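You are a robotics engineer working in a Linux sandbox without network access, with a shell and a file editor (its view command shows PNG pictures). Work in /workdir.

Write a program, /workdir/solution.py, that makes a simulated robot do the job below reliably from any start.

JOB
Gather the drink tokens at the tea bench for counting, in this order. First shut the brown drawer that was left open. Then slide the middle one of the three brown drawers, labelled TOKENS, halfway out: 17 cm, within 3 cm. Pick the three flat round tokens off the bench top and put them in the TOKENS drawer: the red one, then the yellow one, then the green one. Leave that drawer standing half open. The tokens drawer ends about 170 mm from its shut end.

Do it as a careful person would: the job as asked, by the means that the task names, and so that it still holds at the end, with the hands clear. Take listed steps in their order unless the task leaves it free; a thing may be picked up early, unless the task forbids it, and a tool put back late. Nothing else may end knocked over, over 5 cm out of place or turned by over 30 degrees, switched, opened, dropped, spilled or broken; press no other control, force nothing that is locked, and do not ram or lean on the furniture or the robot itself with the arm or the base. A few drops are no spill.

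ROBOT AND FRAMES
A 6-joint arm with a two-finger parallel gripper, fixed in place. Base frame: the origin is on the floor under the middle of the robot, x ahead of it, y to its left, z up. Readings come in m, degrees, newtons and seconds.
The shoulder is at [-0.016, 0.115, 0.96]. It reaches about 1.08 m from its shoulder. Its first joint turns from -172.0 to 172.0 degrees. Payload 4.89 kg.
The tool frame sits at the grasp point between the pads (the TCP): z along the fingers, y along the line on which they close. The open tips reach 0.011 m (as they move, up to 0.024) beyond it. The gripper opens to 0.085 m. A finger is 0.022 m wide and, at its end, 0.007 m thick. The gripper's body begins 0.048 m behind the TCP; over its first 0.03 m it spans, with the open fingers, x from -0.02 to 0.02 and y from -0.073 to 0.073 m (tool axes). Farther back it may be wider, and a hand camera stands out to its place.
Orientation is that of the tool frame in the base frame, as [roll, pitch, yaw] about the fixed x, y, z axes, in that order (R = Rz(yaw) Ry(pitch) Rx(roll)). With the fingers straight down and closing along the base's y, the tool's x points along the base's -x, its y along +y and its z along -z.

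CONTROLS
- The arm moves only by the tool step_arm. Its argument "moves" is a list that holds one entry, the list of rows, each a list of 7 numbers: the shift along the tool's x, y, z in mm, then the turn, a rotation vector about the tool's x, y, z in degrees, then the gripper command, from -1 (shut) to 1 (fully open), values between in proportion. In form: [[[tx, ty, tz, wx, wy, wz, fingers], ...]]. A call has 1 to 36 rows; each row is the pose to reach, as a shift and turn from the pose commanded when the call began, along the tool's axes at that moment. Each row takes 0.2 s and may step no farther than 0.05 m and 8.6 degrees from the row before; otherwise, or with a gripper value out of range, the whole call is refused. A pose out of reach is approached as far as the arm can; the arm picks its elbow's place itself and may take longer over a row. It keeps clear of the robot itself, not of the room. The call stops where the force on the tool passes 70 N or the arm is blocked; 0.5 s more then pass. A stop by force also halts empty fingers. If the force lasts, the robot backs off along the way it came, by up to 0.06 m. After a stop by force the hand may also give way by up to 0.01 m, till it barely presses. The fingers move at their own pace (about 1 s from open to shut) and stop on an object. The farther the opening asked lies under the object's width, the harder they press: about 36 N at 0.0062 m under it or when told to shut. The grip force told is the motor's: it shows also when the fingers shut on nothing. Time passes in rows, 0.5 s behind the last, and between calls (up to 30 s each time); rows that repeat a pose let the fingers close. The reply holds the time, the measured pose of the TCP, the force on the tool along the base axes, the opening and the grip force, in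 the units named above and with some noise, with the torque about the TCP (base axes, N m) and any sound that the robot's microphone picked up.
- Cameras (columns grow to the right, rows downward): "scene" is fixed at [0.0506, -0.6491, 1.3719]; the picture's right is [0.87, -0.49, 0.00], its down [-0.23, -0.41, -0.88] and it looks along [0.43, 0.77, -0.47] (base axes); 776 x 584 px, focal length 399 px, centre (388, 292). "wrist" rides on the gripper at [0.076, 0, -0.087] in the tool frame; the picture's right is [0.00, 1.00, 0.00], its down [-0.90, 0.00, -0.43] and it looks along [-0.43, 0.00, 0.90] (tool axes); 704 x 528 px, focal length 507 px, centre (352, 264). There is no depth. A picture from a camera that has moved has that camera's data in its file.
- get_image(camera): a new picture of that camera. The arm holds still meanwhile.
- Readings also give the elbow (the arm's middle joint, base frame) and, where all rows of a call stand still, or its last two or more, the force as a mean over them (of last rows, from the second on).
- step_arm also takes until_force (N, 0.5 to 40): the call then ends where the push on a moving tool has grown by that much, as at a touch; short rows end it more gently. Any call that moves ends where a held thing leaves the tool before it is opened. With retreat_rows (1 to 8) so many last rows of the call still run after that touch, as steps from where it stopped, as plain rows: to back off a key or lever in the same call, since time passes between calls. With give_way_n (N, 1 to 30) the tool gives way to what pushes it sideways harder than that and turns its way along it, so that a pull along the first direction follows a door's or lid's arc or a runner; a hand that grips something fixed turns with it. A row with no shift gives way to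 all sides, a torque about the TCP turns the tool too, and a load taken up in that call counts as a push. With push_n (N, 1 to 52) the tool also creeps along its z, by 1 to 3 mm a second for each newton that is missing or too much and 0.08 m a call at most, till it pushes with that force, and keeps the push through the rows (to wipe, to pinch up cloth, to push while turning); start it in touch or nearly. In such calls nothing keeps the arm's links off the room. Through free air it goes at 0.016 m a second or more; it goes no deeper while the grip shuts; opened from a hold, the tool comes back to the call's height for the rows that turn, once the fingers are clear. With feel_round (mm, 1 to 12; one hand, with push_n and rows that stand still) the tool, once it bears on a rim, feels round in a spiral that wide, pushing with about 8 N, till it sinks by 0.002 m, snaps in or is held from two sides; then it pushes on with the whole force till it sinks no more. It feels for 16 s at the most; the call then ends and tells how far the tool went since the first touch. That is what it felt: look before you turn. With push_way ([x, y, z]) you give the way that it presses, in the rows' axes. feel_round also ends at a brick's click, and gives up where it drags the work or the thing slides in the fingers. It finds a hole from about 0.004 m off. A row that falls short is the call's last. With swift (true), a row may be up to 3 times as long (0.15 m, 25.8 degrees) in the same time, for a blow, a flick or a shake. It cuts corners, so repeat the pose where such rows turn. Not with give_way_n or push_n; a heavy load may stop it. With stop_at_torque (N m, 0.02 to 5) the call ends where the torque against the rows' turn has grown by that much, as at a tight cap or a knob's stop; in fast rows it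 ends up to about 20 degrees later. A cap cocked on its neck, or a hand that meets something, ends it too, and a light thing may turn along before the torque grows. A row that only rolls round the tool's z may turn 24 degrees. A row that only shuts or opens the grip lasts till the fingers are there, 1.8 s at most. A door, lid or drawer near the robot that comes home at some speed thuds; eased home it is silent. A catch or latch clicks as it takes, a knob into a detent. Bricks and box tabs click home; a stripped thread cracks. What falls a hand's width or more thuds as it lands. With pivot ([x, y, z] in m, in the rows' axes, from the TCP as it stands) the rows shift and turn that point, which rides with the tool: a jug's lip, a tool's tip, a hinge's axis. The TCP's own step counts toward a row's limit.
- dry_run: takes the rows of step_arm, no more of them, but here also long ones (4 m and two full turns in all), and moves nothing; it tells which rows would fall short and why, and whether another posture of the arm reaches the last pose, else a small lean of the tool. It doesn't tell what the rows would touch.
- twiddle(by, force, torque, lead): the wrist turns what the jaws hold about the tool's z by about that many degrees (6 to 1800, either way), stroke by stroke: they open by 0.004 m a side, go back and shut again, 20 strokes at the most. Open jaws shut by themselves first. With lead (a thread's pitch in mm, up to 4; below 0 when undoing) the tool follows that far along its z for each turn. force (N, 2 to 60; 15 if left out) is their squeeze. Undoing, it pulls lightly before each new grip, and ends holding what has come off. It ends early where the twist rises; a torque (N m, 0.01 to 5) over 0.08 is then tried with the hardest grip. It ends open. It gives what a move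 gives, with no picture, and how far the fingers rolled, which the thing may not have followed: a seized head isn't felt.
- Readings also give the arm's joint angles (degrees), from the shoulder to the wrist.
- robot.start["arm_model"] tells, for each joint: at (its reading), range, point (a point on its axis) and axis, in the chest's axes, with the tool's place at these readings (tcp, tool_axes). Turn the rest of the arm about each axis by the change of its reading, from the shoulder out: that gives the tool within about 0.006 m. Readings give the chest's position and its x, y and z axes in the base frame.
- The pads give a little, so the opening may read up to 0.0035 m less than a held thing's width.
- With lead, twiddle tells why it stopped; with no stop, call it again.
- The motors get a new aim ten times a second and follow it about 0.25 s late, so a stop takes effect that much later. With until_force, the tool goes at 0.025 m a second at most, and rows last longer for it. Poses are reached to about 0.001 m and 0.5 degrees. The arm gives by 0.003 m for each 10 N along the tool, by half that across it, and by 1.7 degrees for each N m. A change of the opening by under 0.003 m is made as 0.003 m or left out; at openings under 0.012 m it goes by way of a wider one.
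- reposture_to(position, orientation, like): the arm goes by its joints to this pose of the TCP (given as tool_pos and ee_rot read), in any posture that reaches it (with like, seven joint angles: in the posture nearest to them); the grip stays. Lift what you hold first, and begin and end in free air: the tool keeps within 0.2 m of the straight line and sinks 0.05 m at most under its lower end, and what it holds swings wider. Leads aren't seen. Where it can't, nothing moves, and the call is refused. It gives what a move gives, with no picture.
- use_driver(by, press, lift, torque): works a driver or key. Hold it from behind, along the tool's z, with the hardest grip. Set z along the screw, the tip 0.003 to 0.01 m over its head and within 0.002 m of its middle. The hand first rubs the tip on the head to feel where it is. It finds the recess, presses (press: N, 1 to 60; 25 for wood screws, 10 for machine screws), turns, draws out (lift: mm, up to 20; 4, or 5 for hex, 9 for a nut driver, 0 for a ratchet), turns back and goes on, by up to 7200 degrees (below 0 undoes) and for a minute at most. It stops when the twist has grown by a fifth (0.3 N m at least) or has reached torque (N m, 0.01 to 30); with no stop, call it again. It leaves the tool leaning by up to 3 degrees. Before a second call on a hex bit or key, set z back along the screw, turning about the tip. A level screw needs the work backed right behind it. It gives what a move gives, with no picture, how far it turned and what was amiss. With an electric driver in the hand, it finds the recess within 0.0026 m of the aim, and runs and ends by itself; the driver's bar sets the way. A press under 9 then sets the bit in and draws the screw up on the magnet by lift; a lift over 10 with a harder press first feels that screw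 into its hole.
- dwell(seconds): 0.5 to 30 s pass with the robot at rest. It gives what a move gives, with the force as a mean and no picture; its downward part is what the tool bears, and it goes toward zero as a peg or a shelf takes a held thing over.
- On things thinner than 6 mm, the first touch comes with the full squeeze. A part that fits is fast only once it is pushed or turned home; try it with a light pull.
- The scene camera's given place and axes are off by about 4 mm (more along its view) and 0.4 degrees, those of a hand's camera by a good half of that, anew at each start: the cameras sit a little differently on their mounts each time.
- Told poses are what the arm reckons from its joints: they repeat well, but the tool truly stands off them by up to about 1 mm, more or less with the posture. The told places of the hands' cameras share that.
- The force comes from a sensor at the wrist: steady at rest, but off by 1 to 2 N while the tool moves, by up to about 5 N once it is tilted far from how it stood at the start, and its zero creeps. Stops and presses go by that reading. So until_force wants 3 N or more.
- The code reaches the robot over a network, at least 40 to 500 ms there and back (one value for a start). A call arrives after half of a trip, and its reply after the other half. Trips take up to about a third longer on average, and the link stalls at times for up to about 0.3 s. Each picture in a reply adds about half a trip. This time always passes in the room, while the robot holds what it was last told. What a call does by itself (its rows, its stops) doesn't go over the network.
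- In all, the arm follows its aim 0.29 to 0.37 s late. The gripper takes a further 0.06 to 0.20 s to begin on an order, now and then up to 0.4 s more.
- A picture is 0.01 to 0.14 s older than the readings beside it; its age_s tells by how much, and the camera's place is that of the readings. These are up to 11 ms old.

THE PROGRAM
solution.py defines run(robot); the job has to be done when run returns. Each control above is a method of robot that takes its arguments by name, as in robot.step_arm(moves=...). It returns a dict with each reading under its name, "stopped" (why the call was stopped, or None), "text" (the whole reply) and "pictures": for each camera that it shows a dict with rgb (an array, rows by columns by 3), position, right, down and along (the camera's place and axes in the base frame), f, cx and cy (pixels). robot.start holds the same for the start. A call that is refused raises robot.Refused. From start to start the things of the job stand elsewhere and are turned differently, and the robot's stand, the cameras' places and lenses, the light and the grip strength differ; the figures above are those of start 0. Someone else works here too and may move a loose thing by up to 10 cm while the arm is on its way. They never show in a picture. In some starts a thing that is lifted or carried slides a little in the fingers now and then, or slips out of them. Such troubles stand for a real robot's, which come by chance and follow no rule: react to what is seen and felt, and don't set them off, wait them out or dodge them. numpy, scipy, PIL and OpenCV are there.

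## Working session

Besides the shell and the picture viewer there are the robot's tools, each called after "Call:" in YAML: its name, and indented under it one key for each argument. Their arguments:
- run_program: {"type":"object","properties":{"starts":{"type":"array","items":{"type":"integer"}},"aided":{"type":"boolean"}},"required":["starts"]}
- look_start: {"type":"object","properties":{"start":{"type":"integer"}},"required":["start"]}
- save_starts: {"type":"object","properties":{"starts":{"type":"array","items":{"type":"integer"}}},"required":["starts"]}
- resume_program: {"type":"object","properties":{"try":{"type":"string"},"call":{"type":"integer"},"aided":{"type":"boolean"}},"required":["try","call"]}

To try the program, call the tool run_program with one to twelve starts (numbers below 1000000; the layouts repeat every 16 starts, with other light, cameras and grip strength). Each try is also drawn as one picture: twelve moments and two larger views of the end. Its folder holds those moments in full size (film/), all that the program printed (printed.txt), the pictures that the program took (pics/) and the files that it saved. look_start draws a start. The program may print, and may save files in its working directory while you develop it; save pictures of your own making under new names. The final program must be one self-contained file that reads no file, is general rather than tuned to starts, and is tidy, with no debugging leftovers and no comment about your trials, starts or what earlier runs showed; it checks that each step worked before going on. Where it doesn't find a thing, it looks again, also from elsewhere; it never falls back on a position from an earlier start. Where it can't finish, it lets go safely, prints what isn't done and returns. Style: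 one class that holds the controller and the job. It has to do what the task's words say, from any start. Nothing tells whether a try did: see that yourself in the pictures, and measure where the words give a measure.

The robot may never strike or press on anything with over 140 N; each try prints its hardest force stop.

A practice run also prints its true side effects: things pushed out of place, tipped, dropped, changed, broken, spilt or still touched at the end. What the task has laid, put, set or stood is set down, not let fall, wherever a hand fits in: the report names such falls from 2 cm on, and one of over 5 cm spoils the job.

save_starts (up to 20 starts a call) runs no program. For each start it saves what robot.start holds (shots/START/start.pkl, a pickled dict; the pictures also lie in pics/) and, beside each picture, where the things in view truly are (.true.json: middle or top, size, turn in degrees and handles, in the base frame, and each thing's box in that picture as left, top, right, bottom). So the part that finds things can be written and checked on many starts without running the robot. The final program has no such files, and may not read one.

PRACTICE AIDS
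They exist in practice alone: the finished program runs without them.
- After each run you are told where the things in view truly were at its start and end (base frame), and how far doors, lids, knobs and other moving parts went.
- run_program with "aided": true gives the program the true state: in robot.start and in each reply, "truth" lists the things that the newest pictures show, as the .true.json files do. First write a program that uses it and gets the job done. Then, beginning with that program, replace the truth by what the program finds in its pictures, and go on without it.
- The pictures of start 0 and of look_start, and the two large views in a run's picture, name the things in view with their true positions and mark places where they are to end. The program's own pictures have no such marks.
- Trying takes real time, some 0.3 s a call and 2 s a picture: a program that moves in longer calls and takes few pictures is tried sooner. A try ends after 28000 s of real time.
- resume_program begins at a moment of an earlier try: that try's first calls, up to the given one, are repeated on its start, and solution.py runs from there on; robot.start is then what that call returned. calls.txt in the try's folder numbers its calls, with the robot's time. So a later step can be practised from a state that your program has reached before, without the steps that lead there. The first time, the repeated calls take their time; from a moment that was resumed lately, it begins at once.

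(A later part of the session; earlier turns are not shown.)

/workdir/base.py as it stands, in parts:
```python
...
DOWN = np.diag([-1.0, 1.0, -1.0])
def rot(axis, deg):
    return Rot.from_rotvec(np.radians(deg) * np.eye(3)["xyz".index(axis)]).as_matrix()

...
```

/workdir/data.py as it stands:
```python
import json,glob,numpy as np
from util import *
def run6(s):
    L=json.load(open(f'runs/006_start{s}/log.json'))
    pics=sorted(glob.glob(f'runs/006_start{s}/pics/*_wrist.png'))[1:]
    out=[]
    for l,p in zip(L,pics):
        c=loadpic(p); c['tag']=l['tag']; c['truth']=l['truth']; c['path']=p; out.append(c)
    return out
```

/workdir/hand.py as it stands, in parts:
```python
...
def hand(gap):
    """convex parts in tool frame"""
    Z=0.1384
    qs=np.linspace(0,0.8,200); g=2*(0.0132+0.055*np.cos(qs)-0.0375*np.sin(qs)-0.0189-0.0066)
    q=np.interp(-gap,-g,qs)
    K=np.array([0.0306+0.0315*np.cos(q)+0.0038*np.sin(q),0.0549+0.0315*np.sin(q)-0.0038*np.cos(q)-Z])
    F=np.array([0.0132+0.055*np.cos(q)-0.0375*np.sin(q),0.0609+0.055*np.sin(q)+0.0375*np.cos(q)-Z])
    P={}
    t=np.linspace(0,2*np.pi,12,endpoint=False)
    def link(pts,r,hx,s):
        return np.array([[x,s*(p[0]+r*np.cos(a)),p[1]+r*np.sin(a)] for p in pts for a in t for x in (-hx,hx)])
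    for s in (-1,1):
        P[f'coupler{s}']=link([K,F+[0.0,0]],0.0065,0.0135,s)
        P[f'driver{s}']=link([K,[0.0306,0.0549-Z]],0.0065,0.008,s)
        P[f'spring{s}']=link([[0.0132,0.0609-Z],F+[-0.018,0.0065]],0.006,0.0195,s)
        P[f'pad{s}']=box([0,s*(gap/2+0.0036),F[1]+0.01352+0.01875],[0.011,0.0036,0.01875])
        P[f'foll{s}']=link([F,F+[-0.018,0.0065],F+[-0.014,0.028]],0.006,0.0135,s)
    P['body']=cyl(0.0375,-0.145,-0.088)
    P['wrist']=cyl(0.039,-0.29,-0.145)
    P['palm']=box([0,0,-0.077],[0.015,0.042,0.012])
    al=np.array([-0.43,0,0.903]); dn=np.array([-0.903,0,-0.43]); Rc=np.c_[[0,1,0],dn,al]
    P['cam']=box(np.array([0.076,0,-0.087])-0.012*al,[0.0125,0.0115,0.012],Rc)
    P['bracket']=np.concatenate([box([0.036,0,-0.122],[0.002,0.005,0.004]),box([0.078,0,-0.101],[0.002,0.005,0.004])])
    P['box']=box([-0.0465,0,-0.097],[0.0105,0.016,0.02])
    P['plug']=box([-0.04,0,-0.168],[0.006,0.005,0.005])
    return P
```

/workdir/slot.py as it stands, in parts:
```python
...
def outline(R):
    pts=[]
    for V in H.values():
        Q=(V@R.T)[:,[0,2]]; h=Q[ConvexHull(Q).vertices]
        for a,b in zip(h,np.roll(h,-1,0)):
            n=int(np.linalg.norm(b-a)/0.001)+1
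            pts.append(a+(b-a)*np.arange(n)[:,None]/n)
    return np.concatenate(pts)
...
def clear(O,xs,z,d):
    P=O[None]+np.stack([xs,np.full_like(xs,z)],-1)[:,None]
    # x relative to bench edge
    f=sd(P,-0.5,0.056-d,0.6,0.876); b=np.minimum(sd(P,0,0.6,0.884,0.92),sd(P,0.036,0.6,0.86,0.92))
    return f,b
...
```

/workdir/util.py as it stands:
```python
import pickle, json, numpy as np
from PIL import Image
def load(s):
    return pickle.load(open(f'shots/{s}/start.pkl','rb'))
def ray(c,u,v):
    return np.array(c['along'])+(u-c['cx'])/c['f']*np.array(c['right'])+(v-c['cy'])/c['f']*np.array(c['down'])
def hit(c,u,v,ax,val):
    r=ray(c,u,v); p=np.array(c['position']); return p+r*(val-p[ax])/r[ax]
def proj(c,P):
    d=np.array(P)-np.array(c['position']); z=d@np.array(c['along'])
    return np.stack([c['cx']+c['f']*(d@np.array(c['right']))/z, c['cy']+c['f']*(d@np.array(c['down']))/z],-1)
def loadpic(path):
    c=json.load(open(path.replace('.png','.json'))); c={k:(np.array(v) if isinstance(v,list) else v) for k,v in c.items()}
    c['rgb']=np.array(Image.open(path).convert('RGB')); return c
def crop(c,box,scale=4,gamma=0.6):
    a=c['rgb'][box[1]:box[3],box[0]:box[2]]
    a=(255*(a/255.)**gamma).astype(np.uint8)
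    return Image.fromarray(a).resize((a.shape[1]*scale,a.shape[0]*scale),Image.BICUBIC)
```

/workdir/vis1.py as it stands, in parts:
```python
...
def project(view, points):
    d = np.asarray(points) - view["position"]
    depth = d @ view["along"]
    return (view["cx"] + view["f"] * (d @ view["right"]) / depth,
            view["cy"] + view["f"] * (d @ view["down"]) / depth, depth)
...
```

View /tmp/a.png

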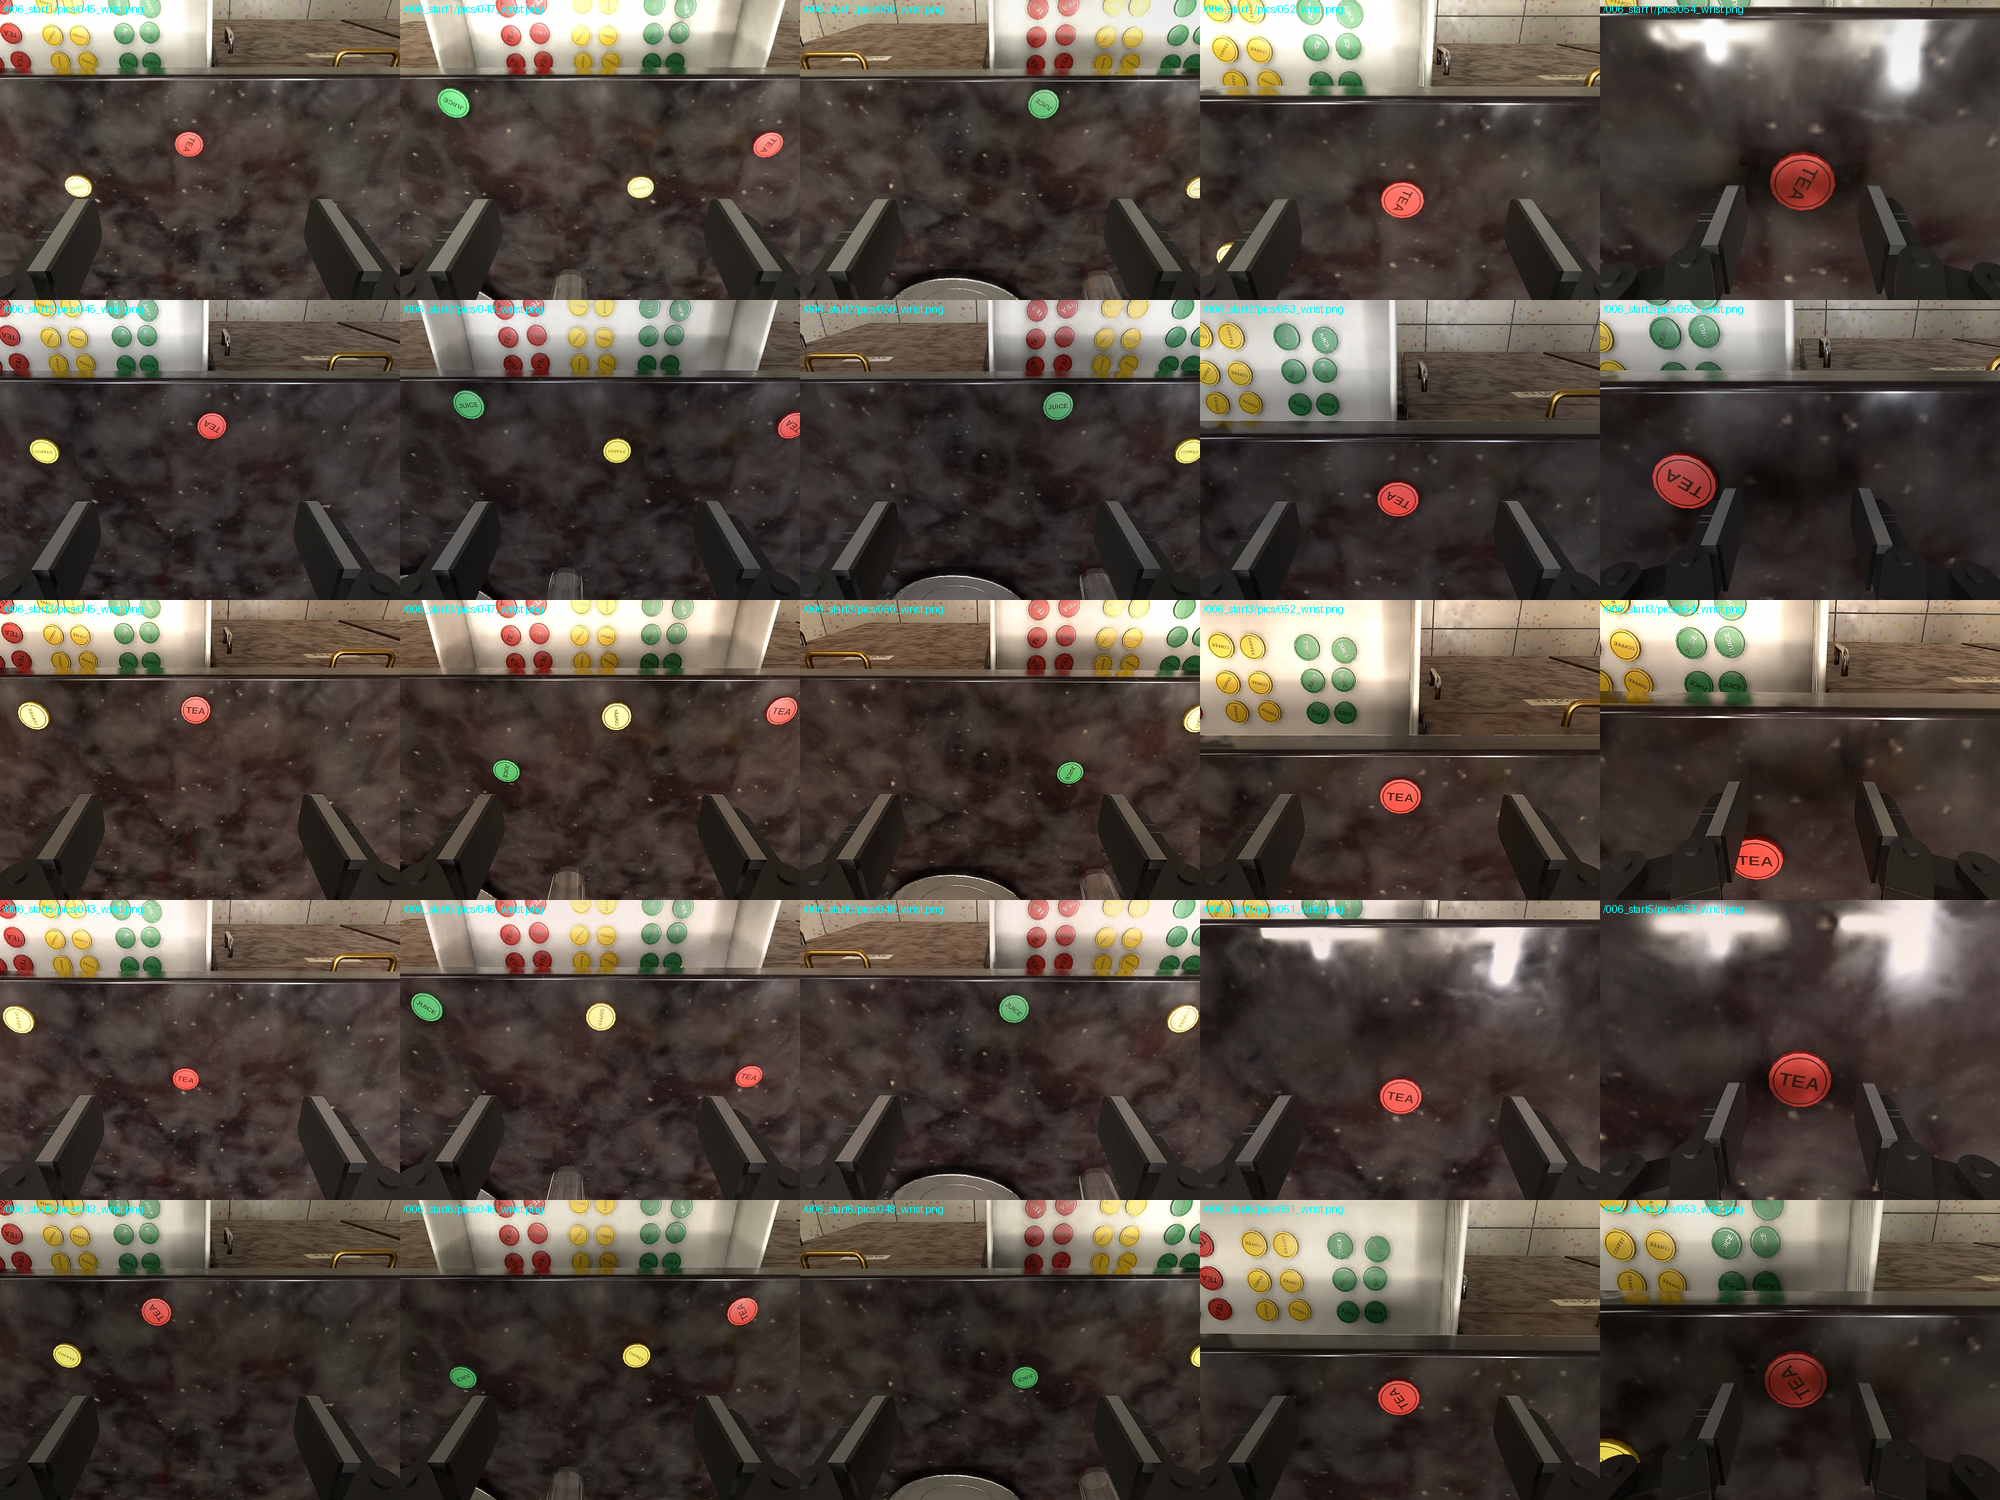

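```bash
cd /workdir && cat > /tmp/l.py <<'E'
from slot import *
xs=np.arange(-0.12,0.0,0.001)
d=0.186
for z in (0.79,0.78,0.77,0.76,0.748):
  print('z',z)
  for lean in (0,4,8,12,16):
    out=[]
    for th in (45,55,62,70,80,90):
        R=rot('y',lean)@rot('z',th)@DOWN   # tip toward the robot
        O=outline(R)
        c=np.minimum(*clear(O,xs,z,d)); i=c.argmax()
        out.append(f'{th}:{c[i]*1000:4.1f}@{-xs[i]*1000:.0f} tok{-(xs[i]+0.022*R[0,2])*1000:.0f}')
    print('  ',lean,' | '.join(out))
E
PYTHONPATH=. python3 /tmp/l.py
```

```text
z 0.79
   0 45: 3.4@55 tok55 | 55:10.7@57 tok57 | 62:10.9@54 tok54 | 70: 9.8@53 tok53 | 80: 9.5@52 tok52 | 90:11.2@52 tok52
   4 45: 3.1@63 tok65 | 55: 9.1@63 tok65 | 62:10.1@59 tok61 | 70:10.4@57 tok59 | 80:10.3@57 tok59 | 90:10.6@58 tok60
   8 45: 4.8@73 tok76 | 55: 8.3@70 tok73 | 62: 9.2@66 tok69 | 70: 8.5@65 tok68 | 80: 7.9@64 tok67 | 90: 8.8@65 tok68
   12 45: 7.2@82 tok87 | 55: 7.0@77 tok82 | 62: 6.8@74 tok79 | 70: 6.1@73 tok78 | 80: 5.5@73 tok78 | 90: 6.0@73 tok78
   16 45: 4.6@87 tok93 | 55: 5.0@83 tok89 | 62: 4.0@82 tok88 | 70: 3.2@81 tok87 | 80: 3.2@81 tok87 | 90: 3.7@82 tok88
z 0.78
   0 45: 1.4@53 tok53 | 55:10.0@56 tok56 | 62:11.9@53 tok53 | 70:12.2@50 tok50 | 80:12.1@50 tok50 | 90:12.4@51 tok51
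   4 45: 1.5@62 tok64 | 55: 9.1@63 tok65 | 62:10.1@59 tok61 | 70: 9.3@58 tok60 | 80: 9.3@58 tok60 | 90: 9.6@59 tok61
   8 45: 1.6@69 tok72 | 55: 8.3@70 tok73 | 62: 7.9@67 tok70 | 70: 7.0@66 tok69 | 80: 6.7@66 tok69 | 90: 7.1@67 tok70
   12 45: 1.6@77 tok82 | 55: 7.0@77 tok82 | 62: 5.3@75 tok80 | 70: 4.4@74 tok79 | 80: 4.4@74 tok79 | 90: 4.8@75 tok80
   16 45: 2.6@84 tok90 | 55: 3.3@84 tok90 | 62: 2.3@84 tok90 | 70: 2.1@83 tok89 | 80: 1.4@83 tok89 | 90: 2.2@83 tok89
z 0.77
   0 45: 0.4@52 tok52 | 55: 9.2@55 tok55 | 62:11.9@53 tok53 | 70:11.8@51 tok51 | 80:11.1@50 tok50 | 90:12.0@51 tok51
   4 45: 1.0@60 tok62 | 55: 8.9@63 tok65 | 62:10.0@60 tok62 | 70: 9.0@59 tok61 | 80: 8.5@58 tok60 | 90: 9.4@59 tok61
   8 45: 4.3@65 tok68 | 55: 8.6@69 tok72 | 62: 7.5@68 tok71 | 70: 6.5@67 tok70 | 80: 5.7@67 tok70 | 90: 6.5@67 tok70
   12 45: 2.4@75 tok80 | 55: 6.0@78 tok83 | 62: 4.2@77 tok82 | 70: 3.4@75 tok80 | 80: 3.4@75 tok80 | 90: 3.8@76 tok81
   16 45: 0.5@84 tok90 | 55: 2.0@86 tok92 | 62: 1.3@85 tok91 | 70: 0.7@84 tok90 | 80: 0.4@84 tok90 | 90: 0.7@85 tok91
z 0.76
   0 45: 6.8@46 tok46 | 55:10.3@54 tok54 | 62:12.9@52 tok52 | 70:11.8@51 tok51 | 80:11.1@50 tok50 | 90:12.0@51 tok51
   4 45: 4.7@55 tok57 | 55:10.7@61 tok63 | 62: 9.7@60 tok62 | 70: 8.8@59 tok61 | 80: 8.3@59 tok61 | 90: 8.7@59 tok61
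   8 45: 3.0@65 tok68 | 55: 8.2@70 tok73 | 62: 6.5@69 tok72 | 70: 5.5@68 tok71 | 80: 5.2@67 tok70 | 90: 6.1@68 tok71
   12 45: 1.1@75 tok80 | 55: 5.0@79 tok84 | 62: 3.2@78 tok83 | 70: 2.3@76 tok81 | 80: 2.3@76 tok81 | 90: 2.8@77 tok82
   16 45:-0.9@85 tok91 | 55: 0.7@87 tok93 | 62:-0.2@86 tok92 | 70:-0.8@85 tok91 | 80:-0.8@85 tok91 | 90:-0.3@86 tok92
z 0.748
   0 45: 6.8@46 tok46 | 55:12.3@52 tok52 | 62:12.9@52 tok52 | 70:11.8@51 tok51 | 80:11.1@50 tok50 | 90:12.0@51 tok51
   4 45: 4.2@56 tok58 | 55:10.0@61 tok63 | 62: 9.0@61 tok63 | 70: 8.0@59 tok61 | 80: 8.0@59 tok61 | 90: 8.6@60 tok62
   8 45: 2.0@66 tok69 | 55: 7.3@71 tok74 | 62: 5.5@70 tok73 | 70: 4.5@68 tok71 | 80: 4.5@68 tok71 | 90: 5.1@69 tok72
   12 45:-0.2@76 tok81 | 55: 3.6@80 tok85 | 62: 2.2@79 tok84 | 70: 1.2@78 tok83 | 80: 0.8@77 tok82 | 90: 1.6@78 tok83
   16 45:-2.6@87 tok93 | 55:-1.0@89 tok95 | 62:-1.7@88 tok94 | 70:-2.1@87 tok93 | 80:-2.6@87 tok93 | 90:-2.2@87 tok93
```

```bash
cd /workdir && cat > /tmp/l.py <<'E'
from slot import *
xs=np.arange(-0.12,0.0,0.001)
d=0.186
for lean in (0,7):
  print('lean',lean)
  O={th:outline(rot('y',lean)@rot('z',th)@DOWN) for th in (30,34,38,42,46,50,55,60)}
  for z in (0.90,0.88,0.86,0.84,0.83,0.82,0.81,0.805,0.80,0.795,0.79,0.78,0.77,0.76,0.748):
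    out=[]
    for th in O:
        c=np.minimum(*clear(O[th],xs,z,d)); i=c.argmax()
        out.append(f'{th}:{c[i]*1000:4.1f}@{-xs[i]*1000:.0f}')
    print('  ',f'{z:.3f}',' | '.join(out))
E
PYTHONPATH=. python3 /tmp/l.py
```

```text
lean 0
   0.900 30:32.6@70 | 34:30.5@71 | 38:28.6@71 | 42:27.2@72 | 46:25.5@72 | 50:24.5@73 | 55:23.0@73 | 60:22.2@74
   0.880 30:28.5@69 | 34:26.0@70 | 38:23.9@70 | 42:21.6@71 | 46:20.2@71 | 50:18.2@71 | 55:16.9@72 | 60:15.5@72
   0.860 30:21.8@71 | 34:21.3@69 | 38:19.2@69 | 42:16.5@70 | 46:14.7@70 | 50:12.7@70 | 55:10.4@71 | 60: 9.1@71
   0.840 30:16.3@74 | 34:15.5@72 | 38:14.8@70 | 42:13.5@69 | 46:11.3@69 | 50: 9.3@69 | 55: 6.7@69 | 60: 4.9@70
   0.830 30:15.6@73 | 34:14.8@71 | 38:14.0@69 | 42:12.4@67 | 46:10.1@68 | 50: 8.1@68 | 55: 5.7@68 | 60: 3.6@68
   0.820 30:14.6@72 | 34:13.8@70 | 38:13.1@68 | 42:11.4@66 | 46: 8.9@67 | 50: 6.8@67 | 55: 4.5@67 | 60: 2.6@67
   0.810 30:13.7@72 | 34:12.8@69 | 38:12.2@67 | 42:10.7@65 | 46: 8.0@65 | 50: 5.7@65 | 55: 3.1@65 | 60: 1.2@65
   0.805 30:11.1@73 | 34:11.1@70 | 38:11.1@67 | 42:10.8@64 | 46: 8.4@64 | 50: 6.4@64 | 55: 3.8@64 | 60: 2.2@63
   0.800 30: 6.1@78 | 34: 6.1@75 | 38: 6.1@72 | 42: 6.1@69 | 46: 6.8@58 | 50: 7.2@60 | 55: 6.7@61 | 60: 5.8@59
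   0.795 30: 1.1@83 | 34: 1.1@80 | 38: 1.1@77 | 42: 1.9@55 | 46: 4.9@56 | 50: 7.9@57 | 55:10.7@57 | 60: 9.4@56
   0.790 30:-3.9@88 | 34:-3.0@54 | 38:-0.8@54 | 42: 1.1@55 | 46: 3.9@55 | 50: 7.1@56 | 55:10.7@57 | 60:11.3@54
   0.780 30:-6.0@52 | 34:-4.2@52 | 38:-2.8@52 | 42:-0.2@53 | 46: 2.3@54 | 50: 5.4@55 | 55:10.0@56 | 60:11.6@54
   0.770 30:-3.0@43 | 34:-3.0@46 | 38:-3.0@49 | 42:-2.1@51 | 46: 0.9@52 | 50: 4.3@54 | 55: 9.2@55 | 60:11.6@54
   0.760 30: 0.0@40 | 34: 1.8@41 | 38: 3.3@42 | 42: 5.1@44 | 46: 7.0@46 | 50: 7.3@51 | 55:10.3@54 | 60:12.6@53
   0.748 30:-1.3@41 | 34: 0.8@42 | 38: 3.1@43 | 42: 5.1@44 | 46: 7.0@46 | 50: 9.3@49 | 55:12.3@52 | 60:13.0@52
lean 7
   0.900 30:30.3@72 | 34:28.5@73 | 38:27.0@74 | 42:25.2@75 | 46:23.6@76 | 50:22.7@76 | 55:21.7@77 | 60:20.5@78
   0.880 30:25.8@73 | 34:23.1@74 | 38:20.9@74 | 42:19.1@75 | 46:16.9@76 | 50:15.8@76 | 55:13.9@77 | 60:12.7@77
   0.860 30:16.2@80 | 34:15.9@78 | 38:15.7@76 | 42:13.9@76 | 46:11.3@77 | 50: 9.8@77 | 55: 7.6@78 | 60: 6.2@78
   0.840 30:13.3@82 | 34:12.6@80 | 38:12.1@78 | 42:11.9@76 | 46: 9.9@76 | 50: 8.0@76 | 55: 5.4@76 | 60: 3.7@77
   0.830 30:13.0@82 | 34:12.1@80 | 38:11.5@78 | 42:11.1@76 | 46: 9.4@75 | 50: 7.0@75 | 55: 5.0@76 | 60: 3.3@76
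   0.820 30:11.8@82 | 34:11.0@80 | 38:10.5@78 | 42:10.2@76 | 46: 8.9@75 | 50: 6.9@75 | 55: 4.5@75 | 60: 2.4@75
   0.810 30:11.4@83 | 34:10.2@81 | 38: 9.4@78 | 42: 9.1@76 | 46: 9.0@74 | 50: 7.8@73 | 55: 5.6@72 | 60: 4.5@72
   0.805 30:11.2@83 | 34:10.0@80 | 38: 9.4@78 | 42: 9.0@76 | 46: 8.5@74 | 50: 8.2@71 | 55: 8.8@69 | 60: 7.8@68
   0.800 30:11.1@83 | 34:10.0@80 | 38: 9.4@78 | 42: 8.7@76 | 46: 8.0@74 | 50: 8.2@71 | 55: 8.3@68 | 60: 9.1@66
   0.795 30: 8.8@85 | 34: 8.3@82 | 38: 8.1@77 | 42: 8.2@76 | 46: 8.0@73 | 50: 8.2@71 | 55: 8.3@68 | 60: 8.8@66
   0.790 30: 3.8@90 | 34: 3.5@74 | 38: 3.6@73 | 42: 3.9@71 | 46: 4.1@70 | 50: 6.4@70 | 55: 8.3@68 | 60: 8.8@66
   0.780 30:-4.9@67 | 34:-4.0@66 | 38:-2.6@66 | 42:-0.1@67 | 46: 2.3@68 | 50: 5.2@68 | 55: 8.3@68 | 60: 8.8@66
   0.770 30:-1.1@57 | 34: 0.1@58 | 38: 1.6@59 | 42: 3.3@61 | 46: 4.0@64 | 50: 5.4@67 | 55: 8.9@68 | 60: 8.2@66
   0.760 30:-3.4@57 | 34:-2.5@58 | 38:-0.1@59 | 42: 2.0@61 | 46: 4.0@63 | 50: 6.2@65 | 55: 8.9@68 | 60: 7.8@67
   0.748 30:-5.1@58 | 34:-2.9@59 | 38:-0.6@60 | 42: 1.0@62 | 46: 3.0@64 | 50: 5.4@66 | 55: 7.9@69 | 60: 6.8@68
```

```bash
cd /workdir && sed -i 's/d=0.186/d=0.19/; s/for lean in (0,7)/for lean in (9,11)/; s/(30,34,38,42,46,50,55,60)/(38,42,46,50,53,56,60)/' /tmp/l.py && PYTHONPATH=. python3 /tmp/l.py; cat > /tmp/m.py <<'E'
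from hand import *; from base import rot, DOWN
H=hand(0.04)
for lean,th in ((10,54),(10,46)):
    R=rot('y',lean)@rot('z',th)@DOWN
    for k,V in H.items():
        Q=V@R.T; low=Q[Q[:,2]+0.746<0.842]
        if len(low): print(lean,th,k,np.round([low[:,1].min(),low[:,1].max(),Q[:,2].min()],4))
E
PYTHONPATH=. python3 /tmp/m.py | head -16
```

```text
lean 9
   0.900 38:28.0@77 | 42:26.1@78 | 46:24.8@78 | 50:23.8@79 | 53:22.6@79 | 56:22.2@80 | 60:21.2@80
   0.880 38:21.7@78 | 42:19.8@78 | 46:18.1@79 | 50:16.3@79 | 53:15.5@80 | 56:14.5@80 | 60:13.5@81
   0.860 38:15.8@81 | 42:15.0@80 | 46:12.4@81 | 50:10.9@81 | 53: 9.3@81 | 56: 8.4@82 | 60: 7.2@82
   0.840 38:13.5@82 | 42:13.3@80 | 46:11.3@80 | 50: 9.5@80 | 53: 8.2@80 | 56: 6.8@80 | 60: 5.2@81
   0.830 38:12.2@83 | 42:11.9@80 | 46:11.2@79 | 50: 8.8@79 | 53: 7.5@80 | 56: 6.4@80 | 60: 5.2@80
   0.820 38:11.6@83 | 42:11.3@81 | 46:11.0@79 | 50: 9.0@79 | 53: 7.4@79 | 56: 6.0@79 | 60: 4.4@79
   0.810 38:10.6@83 | 42:10.3@81 | 46:10.2@79 | 50:10.2@77 | 53: 9.0@76 | 56: 8.4@76 | 60: 7.4@75
   0.805 38:10.6@83 | 42:10.3@81 | 46:10.1@79 | 50: 9.9@77 | 53:10.2@75 | 56:10.1@73 | 60:10.5@72
   0.800 38:10.6@83 | 42:10.3@81 | 46: 9.8@79 | 50: 9.5@77 | 53: 9.9@75 | 56:10.1@73 | 60:10.9@71
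   0.795 38:10.0@83 | 42:10.3@81 | 46: 9.7@79 | 50: 9.4@76 | 53: 9.7@75 | 56:10.1@73 | 60:10.6@71
   0.790 38: 5.7@79 | 42: 6.0@77 | 46: 6.4@76 | 50: 8.4@75 | 53: 9.7@75 | 56:10.1@73 | 60:10.6@71
   0.780 38:-0.4@72 | 42: 1.5@73 | 46: 4.2@73 | 50: 7.4@74 | 53: 9.7@75 | 56:10.1@73 | 60: 9.6@72
   0.770 38: 3.0@66 | 42: 4.6@68 | 46: 6.3@70 | 50: 8.1@72 | 53: 9.9@73 | 56: 9.7@73 | 60: 8.7@72
   0.760 38: 0.8@66 | 42: 3.0@68 | 46: 5.0@70 | 50: 7.2@72 | 53: 8.9@74 | 56: 9.2@74 | 60: 8.1@73
   0.748 38: 0.4@67 | 42: 2.0@69 | 46: 4.0@71 | 50: 6.4@73 | 53: 7.9@75 | 56: 8.3@75 | 60: 7.2@74
lean 11
   0.900 38:26.7@77 | 42:25.2@78 | 46:23.4@79 | 50:22.1@79 | 53:21.5@80 | 56:20.7@80 | 60:19.9@81
   0.880 38:20.8@79 | 42:18.5@80 | 46:17.0@80 | 50:15.4@81 | 53:14.3@81 | 56:13.3@82 | 60:12.4@82
   0.860 38:14.7@83 | 42:13.9@82 | 46:12.1@82 | 50:10.0@83 | 53: 9.1@83 | 56: 7.7@83 | 60: 6.6@84
   0.840 38:12.4@84 | 42:12.2@82 | 46:11.1@81 | 50: 8.9@82 | 53: 7.7@82 | 56: 6.7@82 | 60: 5.1@82
   0.830 38:11.5@85 | 42:11.2@83 | 46:11.1@81 | 50: 8.7@81 | 53: 7.2@82 | 56: 6.1@82 | 60: 4.9@82
   0.820 38:10.6@86 | 42:10.3@84 | 46:10.1@82 | 50: 8.9@81 | 53: 7.5@81 | 56: 6.2@81 | 60: 4.9@81
   0.810 38: 9.9@86 | 42: 9.6@84 | 46: 9.5@82 | 50: 9.7@80 | 53: 9.5@78 | 56: 9.9@77 | 60: 9.1@76
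   0.805 38: 9.9@86 | 42: 9.6@84 | 46: 9.5@82 | 50: 9.4@80 | 53: 9.5@78 | 56: 9.7@77 | 60:10.2@75
   0.800 38: 9.9@86 | 42: 9.6@84 | 46: 9.5@82 | 50: 9.2@80 | 53: 9.5@78 | 56: 9.4@77 | 60:10.1@74
   0.795 38: 9.9@86 | 42: 9.6@84 | 46: 9.5@82 | 50: 9.1@80 | 53: 9.5@78 | 56: 9.4@76 | 60:10.1@74
   0.790 38: 7.2@84 | 42: 7.6@82 | 46: 7.8@81 | 50: 9.0@80 | 53: 9.5@78 | 56: 9.4@76 | 60: 9.5@75
   0.780 38:-0.4@75 | 42: 1.6@76 | 46: 4.5@77 | 50: 7.4@78 | 53: 9.5@78 | 56: 9.1@77 | 60: 8.5@76
   0.770 38: 2.4@71 | 42: 3.7@73 | 46: 5.3@75 | 50: 7.3@77 | 53: 9.2@78 | 56: 8.1@78 | 60: 7.5@77
   0.760 38:-0.1@72 | 42: 2.2@73 | 46: 4.0@75 | 50: 6.2@77 | 53: 7.9@79 | 56: 7.1@78 | 60: 6.5@78
   0.748 38:-0.7@72 | 42: 0.9@74 | 46: 2.8@76 | 50: 4.9@78 | 53: 6.9@80 | 56: 6.1@80 | 60: 5.5@79
10 54 coupler-1 [-0.0503 -0.012   0.0048]
10 54 driver-1 [-0.0458 -0.0077  0.0559]
10 54 spring-1 [-0.0355  0.0115  0.0008]
10 54 pad-1 [-0.0249 -0.0029 -0.0362]
10 54 foll-1 [-0.0412 -0.0017 -0.0203]
10 54 coupler1 [0.012  0.0503 0.0176]
10 54 driver1 [0.0077 0.0458 0.0729]
10 54 spring1 [-0.0115  0.0355  0.0086]
10 54 pad1 [ 0.0029  0.0249 -0.0296]
10 54 foll1 [ 0.0017  0.0412 -0.0114]
10 54 body [-0.0373  0.0373  0.0802]
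10 54 palm [-0.0368  0.0368  0.0566]
10 54 cam [-0.0772 -0.0604  0.0879]
10 54 box [0.0197 0.0555 0.0678]
10 46 coupler-1 [-0.0562 -0.0174  0.0053]
10 46 driver-1 [-0.0523 -0.011   0.0567]
```

```bash
cd /workdir && python3 - <<'E'
s=open('hand.py').read()
s=s.replace("g=2*(0.0132+0.055*np.cos(qs)-0.0375*np.sin(qs)-0.0189-0.0066)","g=2*(0.0132+0.037*np.cos(qs)-0.044*np.sin(qs)+0.018-0.0189-0.0066)")
s=s.replace("F=np.array([0.0132+0.055*np.cos(q)-0.0375*np.sin(q),0.0609+0.055*np.sin(q)+0.0375*np.cos(q)-Z])","F=np.array([0.0132+0.037*np.cos(q)-0.044*np.sin(q)+0.018,0.0609+0.037*np.sin(q)+0.044*np.cos(q)-0.0065-Z])")
open('hand.py','w').write(s)
E
sed -i 's/d=0.19/d=0.188/; s/for lean in (9,11)/for lean in (9,)/' /tmp/l.py && PYTHONPATH=. python3 /tmp/l.py
cat > /tmp/d.py <<'E'
from data import *
from vis1 import project
from scipy import ndimage as ndi
def top(view,z,xs,ys):
    X,Y=np.meshgrid(xs,ys,indexing='ij')
    u,v,d=project(view,np.stack([X,Y,np.full_like(X,z)],-1))
    return np.stack([ndi.map_coordinates(view['rgb'][...,k].astype(float),[v-0.5,u-0.5],order=1) for k in range(3)],-1)
rows=[]
for s in range(1,9):
    P=run6(s); c=P[8]
    h=[t for t in P[7]['truth'] if t['name']=='tokens drawer'][0]['handles'][0]
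    im=top(c,0.727,h[0]-0.01+np.arange(-0.14,0.06,0.001),h[1]+np.arange(-0.22,0.22,0.001))
    R,G,B=np.moveaxis(im,-1,0)
    sc=np.stack([R-np.maximum(G,B),G-np.maximum(R,B),np.minimum(R,G)-B],-1)
    L=np.log(im+10);R,G,B=np.moveaxis(L,-1,0)
    L=L-np.median(L.reshape(-1,3)-L.reshape(-1,3).mean(1,keepdims=True),axis=0);R,G,B=np.moveaxis(L,-1,0)
    sc2=np.stack([R-np.maximum(G,B),G-np.maximum(R,B),np.minimum(R,G)-B],-1)
    rows.append(np.hstack([im,np.clip(sc*3,0,255),np.clip(sc2*500,0,255)]).astype(np.uint8))
Image.fromarray(np.vstack(rows)).save('/tmp/b.png')
E
PYTHONPATH=. python3 /tmp/d.py
```

```text
lean 9
   0.900 38:28.6@76 | 42:27.1@77 | 46:25.4@78 | 50:24.5@78 | 53:23.6@79 | 56:23.2@79 | 60:22.1@80
   0.880 38:22.7@78 | 42:20.6@79 | 46:19.0@79 | 50:17.8@80 | 53:16.4@81 | 56:16.0@81 | 60:14.7@82
   0.860 38:16.6@81 | 42:15.1@81 | 46:13.2@81 | 50:11.6@82 | 53:10.2@82 | 56: 9.2@83 | 60: 8.0@83
   0.840 38:13.1@82 | 42:13.0@80 | 46:11.1@80 | 50: 9.5@80 | 53: 8.0@80 | 56: 6.6@80 | 60: 5.4@81
   0.830 38:12.1@82 | 42:11.9@80 | 46:11.0@79 | 50: 8.6@79 | 53: 7.1@80 | 56: 6.0@80 | 60: 4.9@80
   0.820 38:10.6@83 | 42:10.3@80 | 46:10.1@78 | 50: 8.0@79 | 53: 6.7@79 | 56: 5.6@79 | 60: 4.1@79
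   0.810 38: 9.9@83 | 42: 9.3@80 | 46: 9.2@78 | 50: 9.4@76 | 53: 8.3@76 | 56: 7.3@75 | 60: 6.6@75
   0.805 38: 9.6@82 | 42: 9.3@80 | 46: 9.2@78 | 50: 9.1@76 | 53: 9.2@74 | 56: 9.3@73 | 60: 9.8@71
   0.800 38: 9.6@82 | 42: 9.3@80 | 46: 8.8@78 | 50: 8.5@76 | 53: 8.9@74 | 56: 9.1@72 | 60: 9.9@70
   0.795 38: 9.6@82 | 42: 9.3@80 | 46: 8.6@78 | 50: 8.4@75 | 53: 8.6@74 | 56: 9.1@72 | 60: 9.5@70
   0.790 38: 5.6@78 | 42: 5.7@77 | 46: 6.1@75 | 50: 7.6@75 | 53: 8.6@74 | 56: 9.1@72 | 60: 9.5@70
   0.780 38:-1.4@71 | 42: 0.5@72 | 46: 3.2@72 | 50: 6.4@73 | 53: 8.6@74 | 56: 9.1@72 | 60: 8.5@71
   0.770 38: 2.1@65 | 42: 3.6@67 | 46: 5.3@69 | 50: 7.4@71 | 53: 9.0@72 | 56: 8.8@72 | 60: 7.7@71
   0.760 38:-0.1@65 | 42: 2.0@67 | 46: 4.0@69 | 50: 6.2@71 | 53: 7.9@73 | 56: 8.2@73 | 60: 7.1@72
   0.748 38:-0.6@66 | 42: 1.0@68 | 46: 3.0@70 | 50: 5.4@72 | 53: 6.9@74 | 56: 7.2@74 | 60: 6.2@73
```

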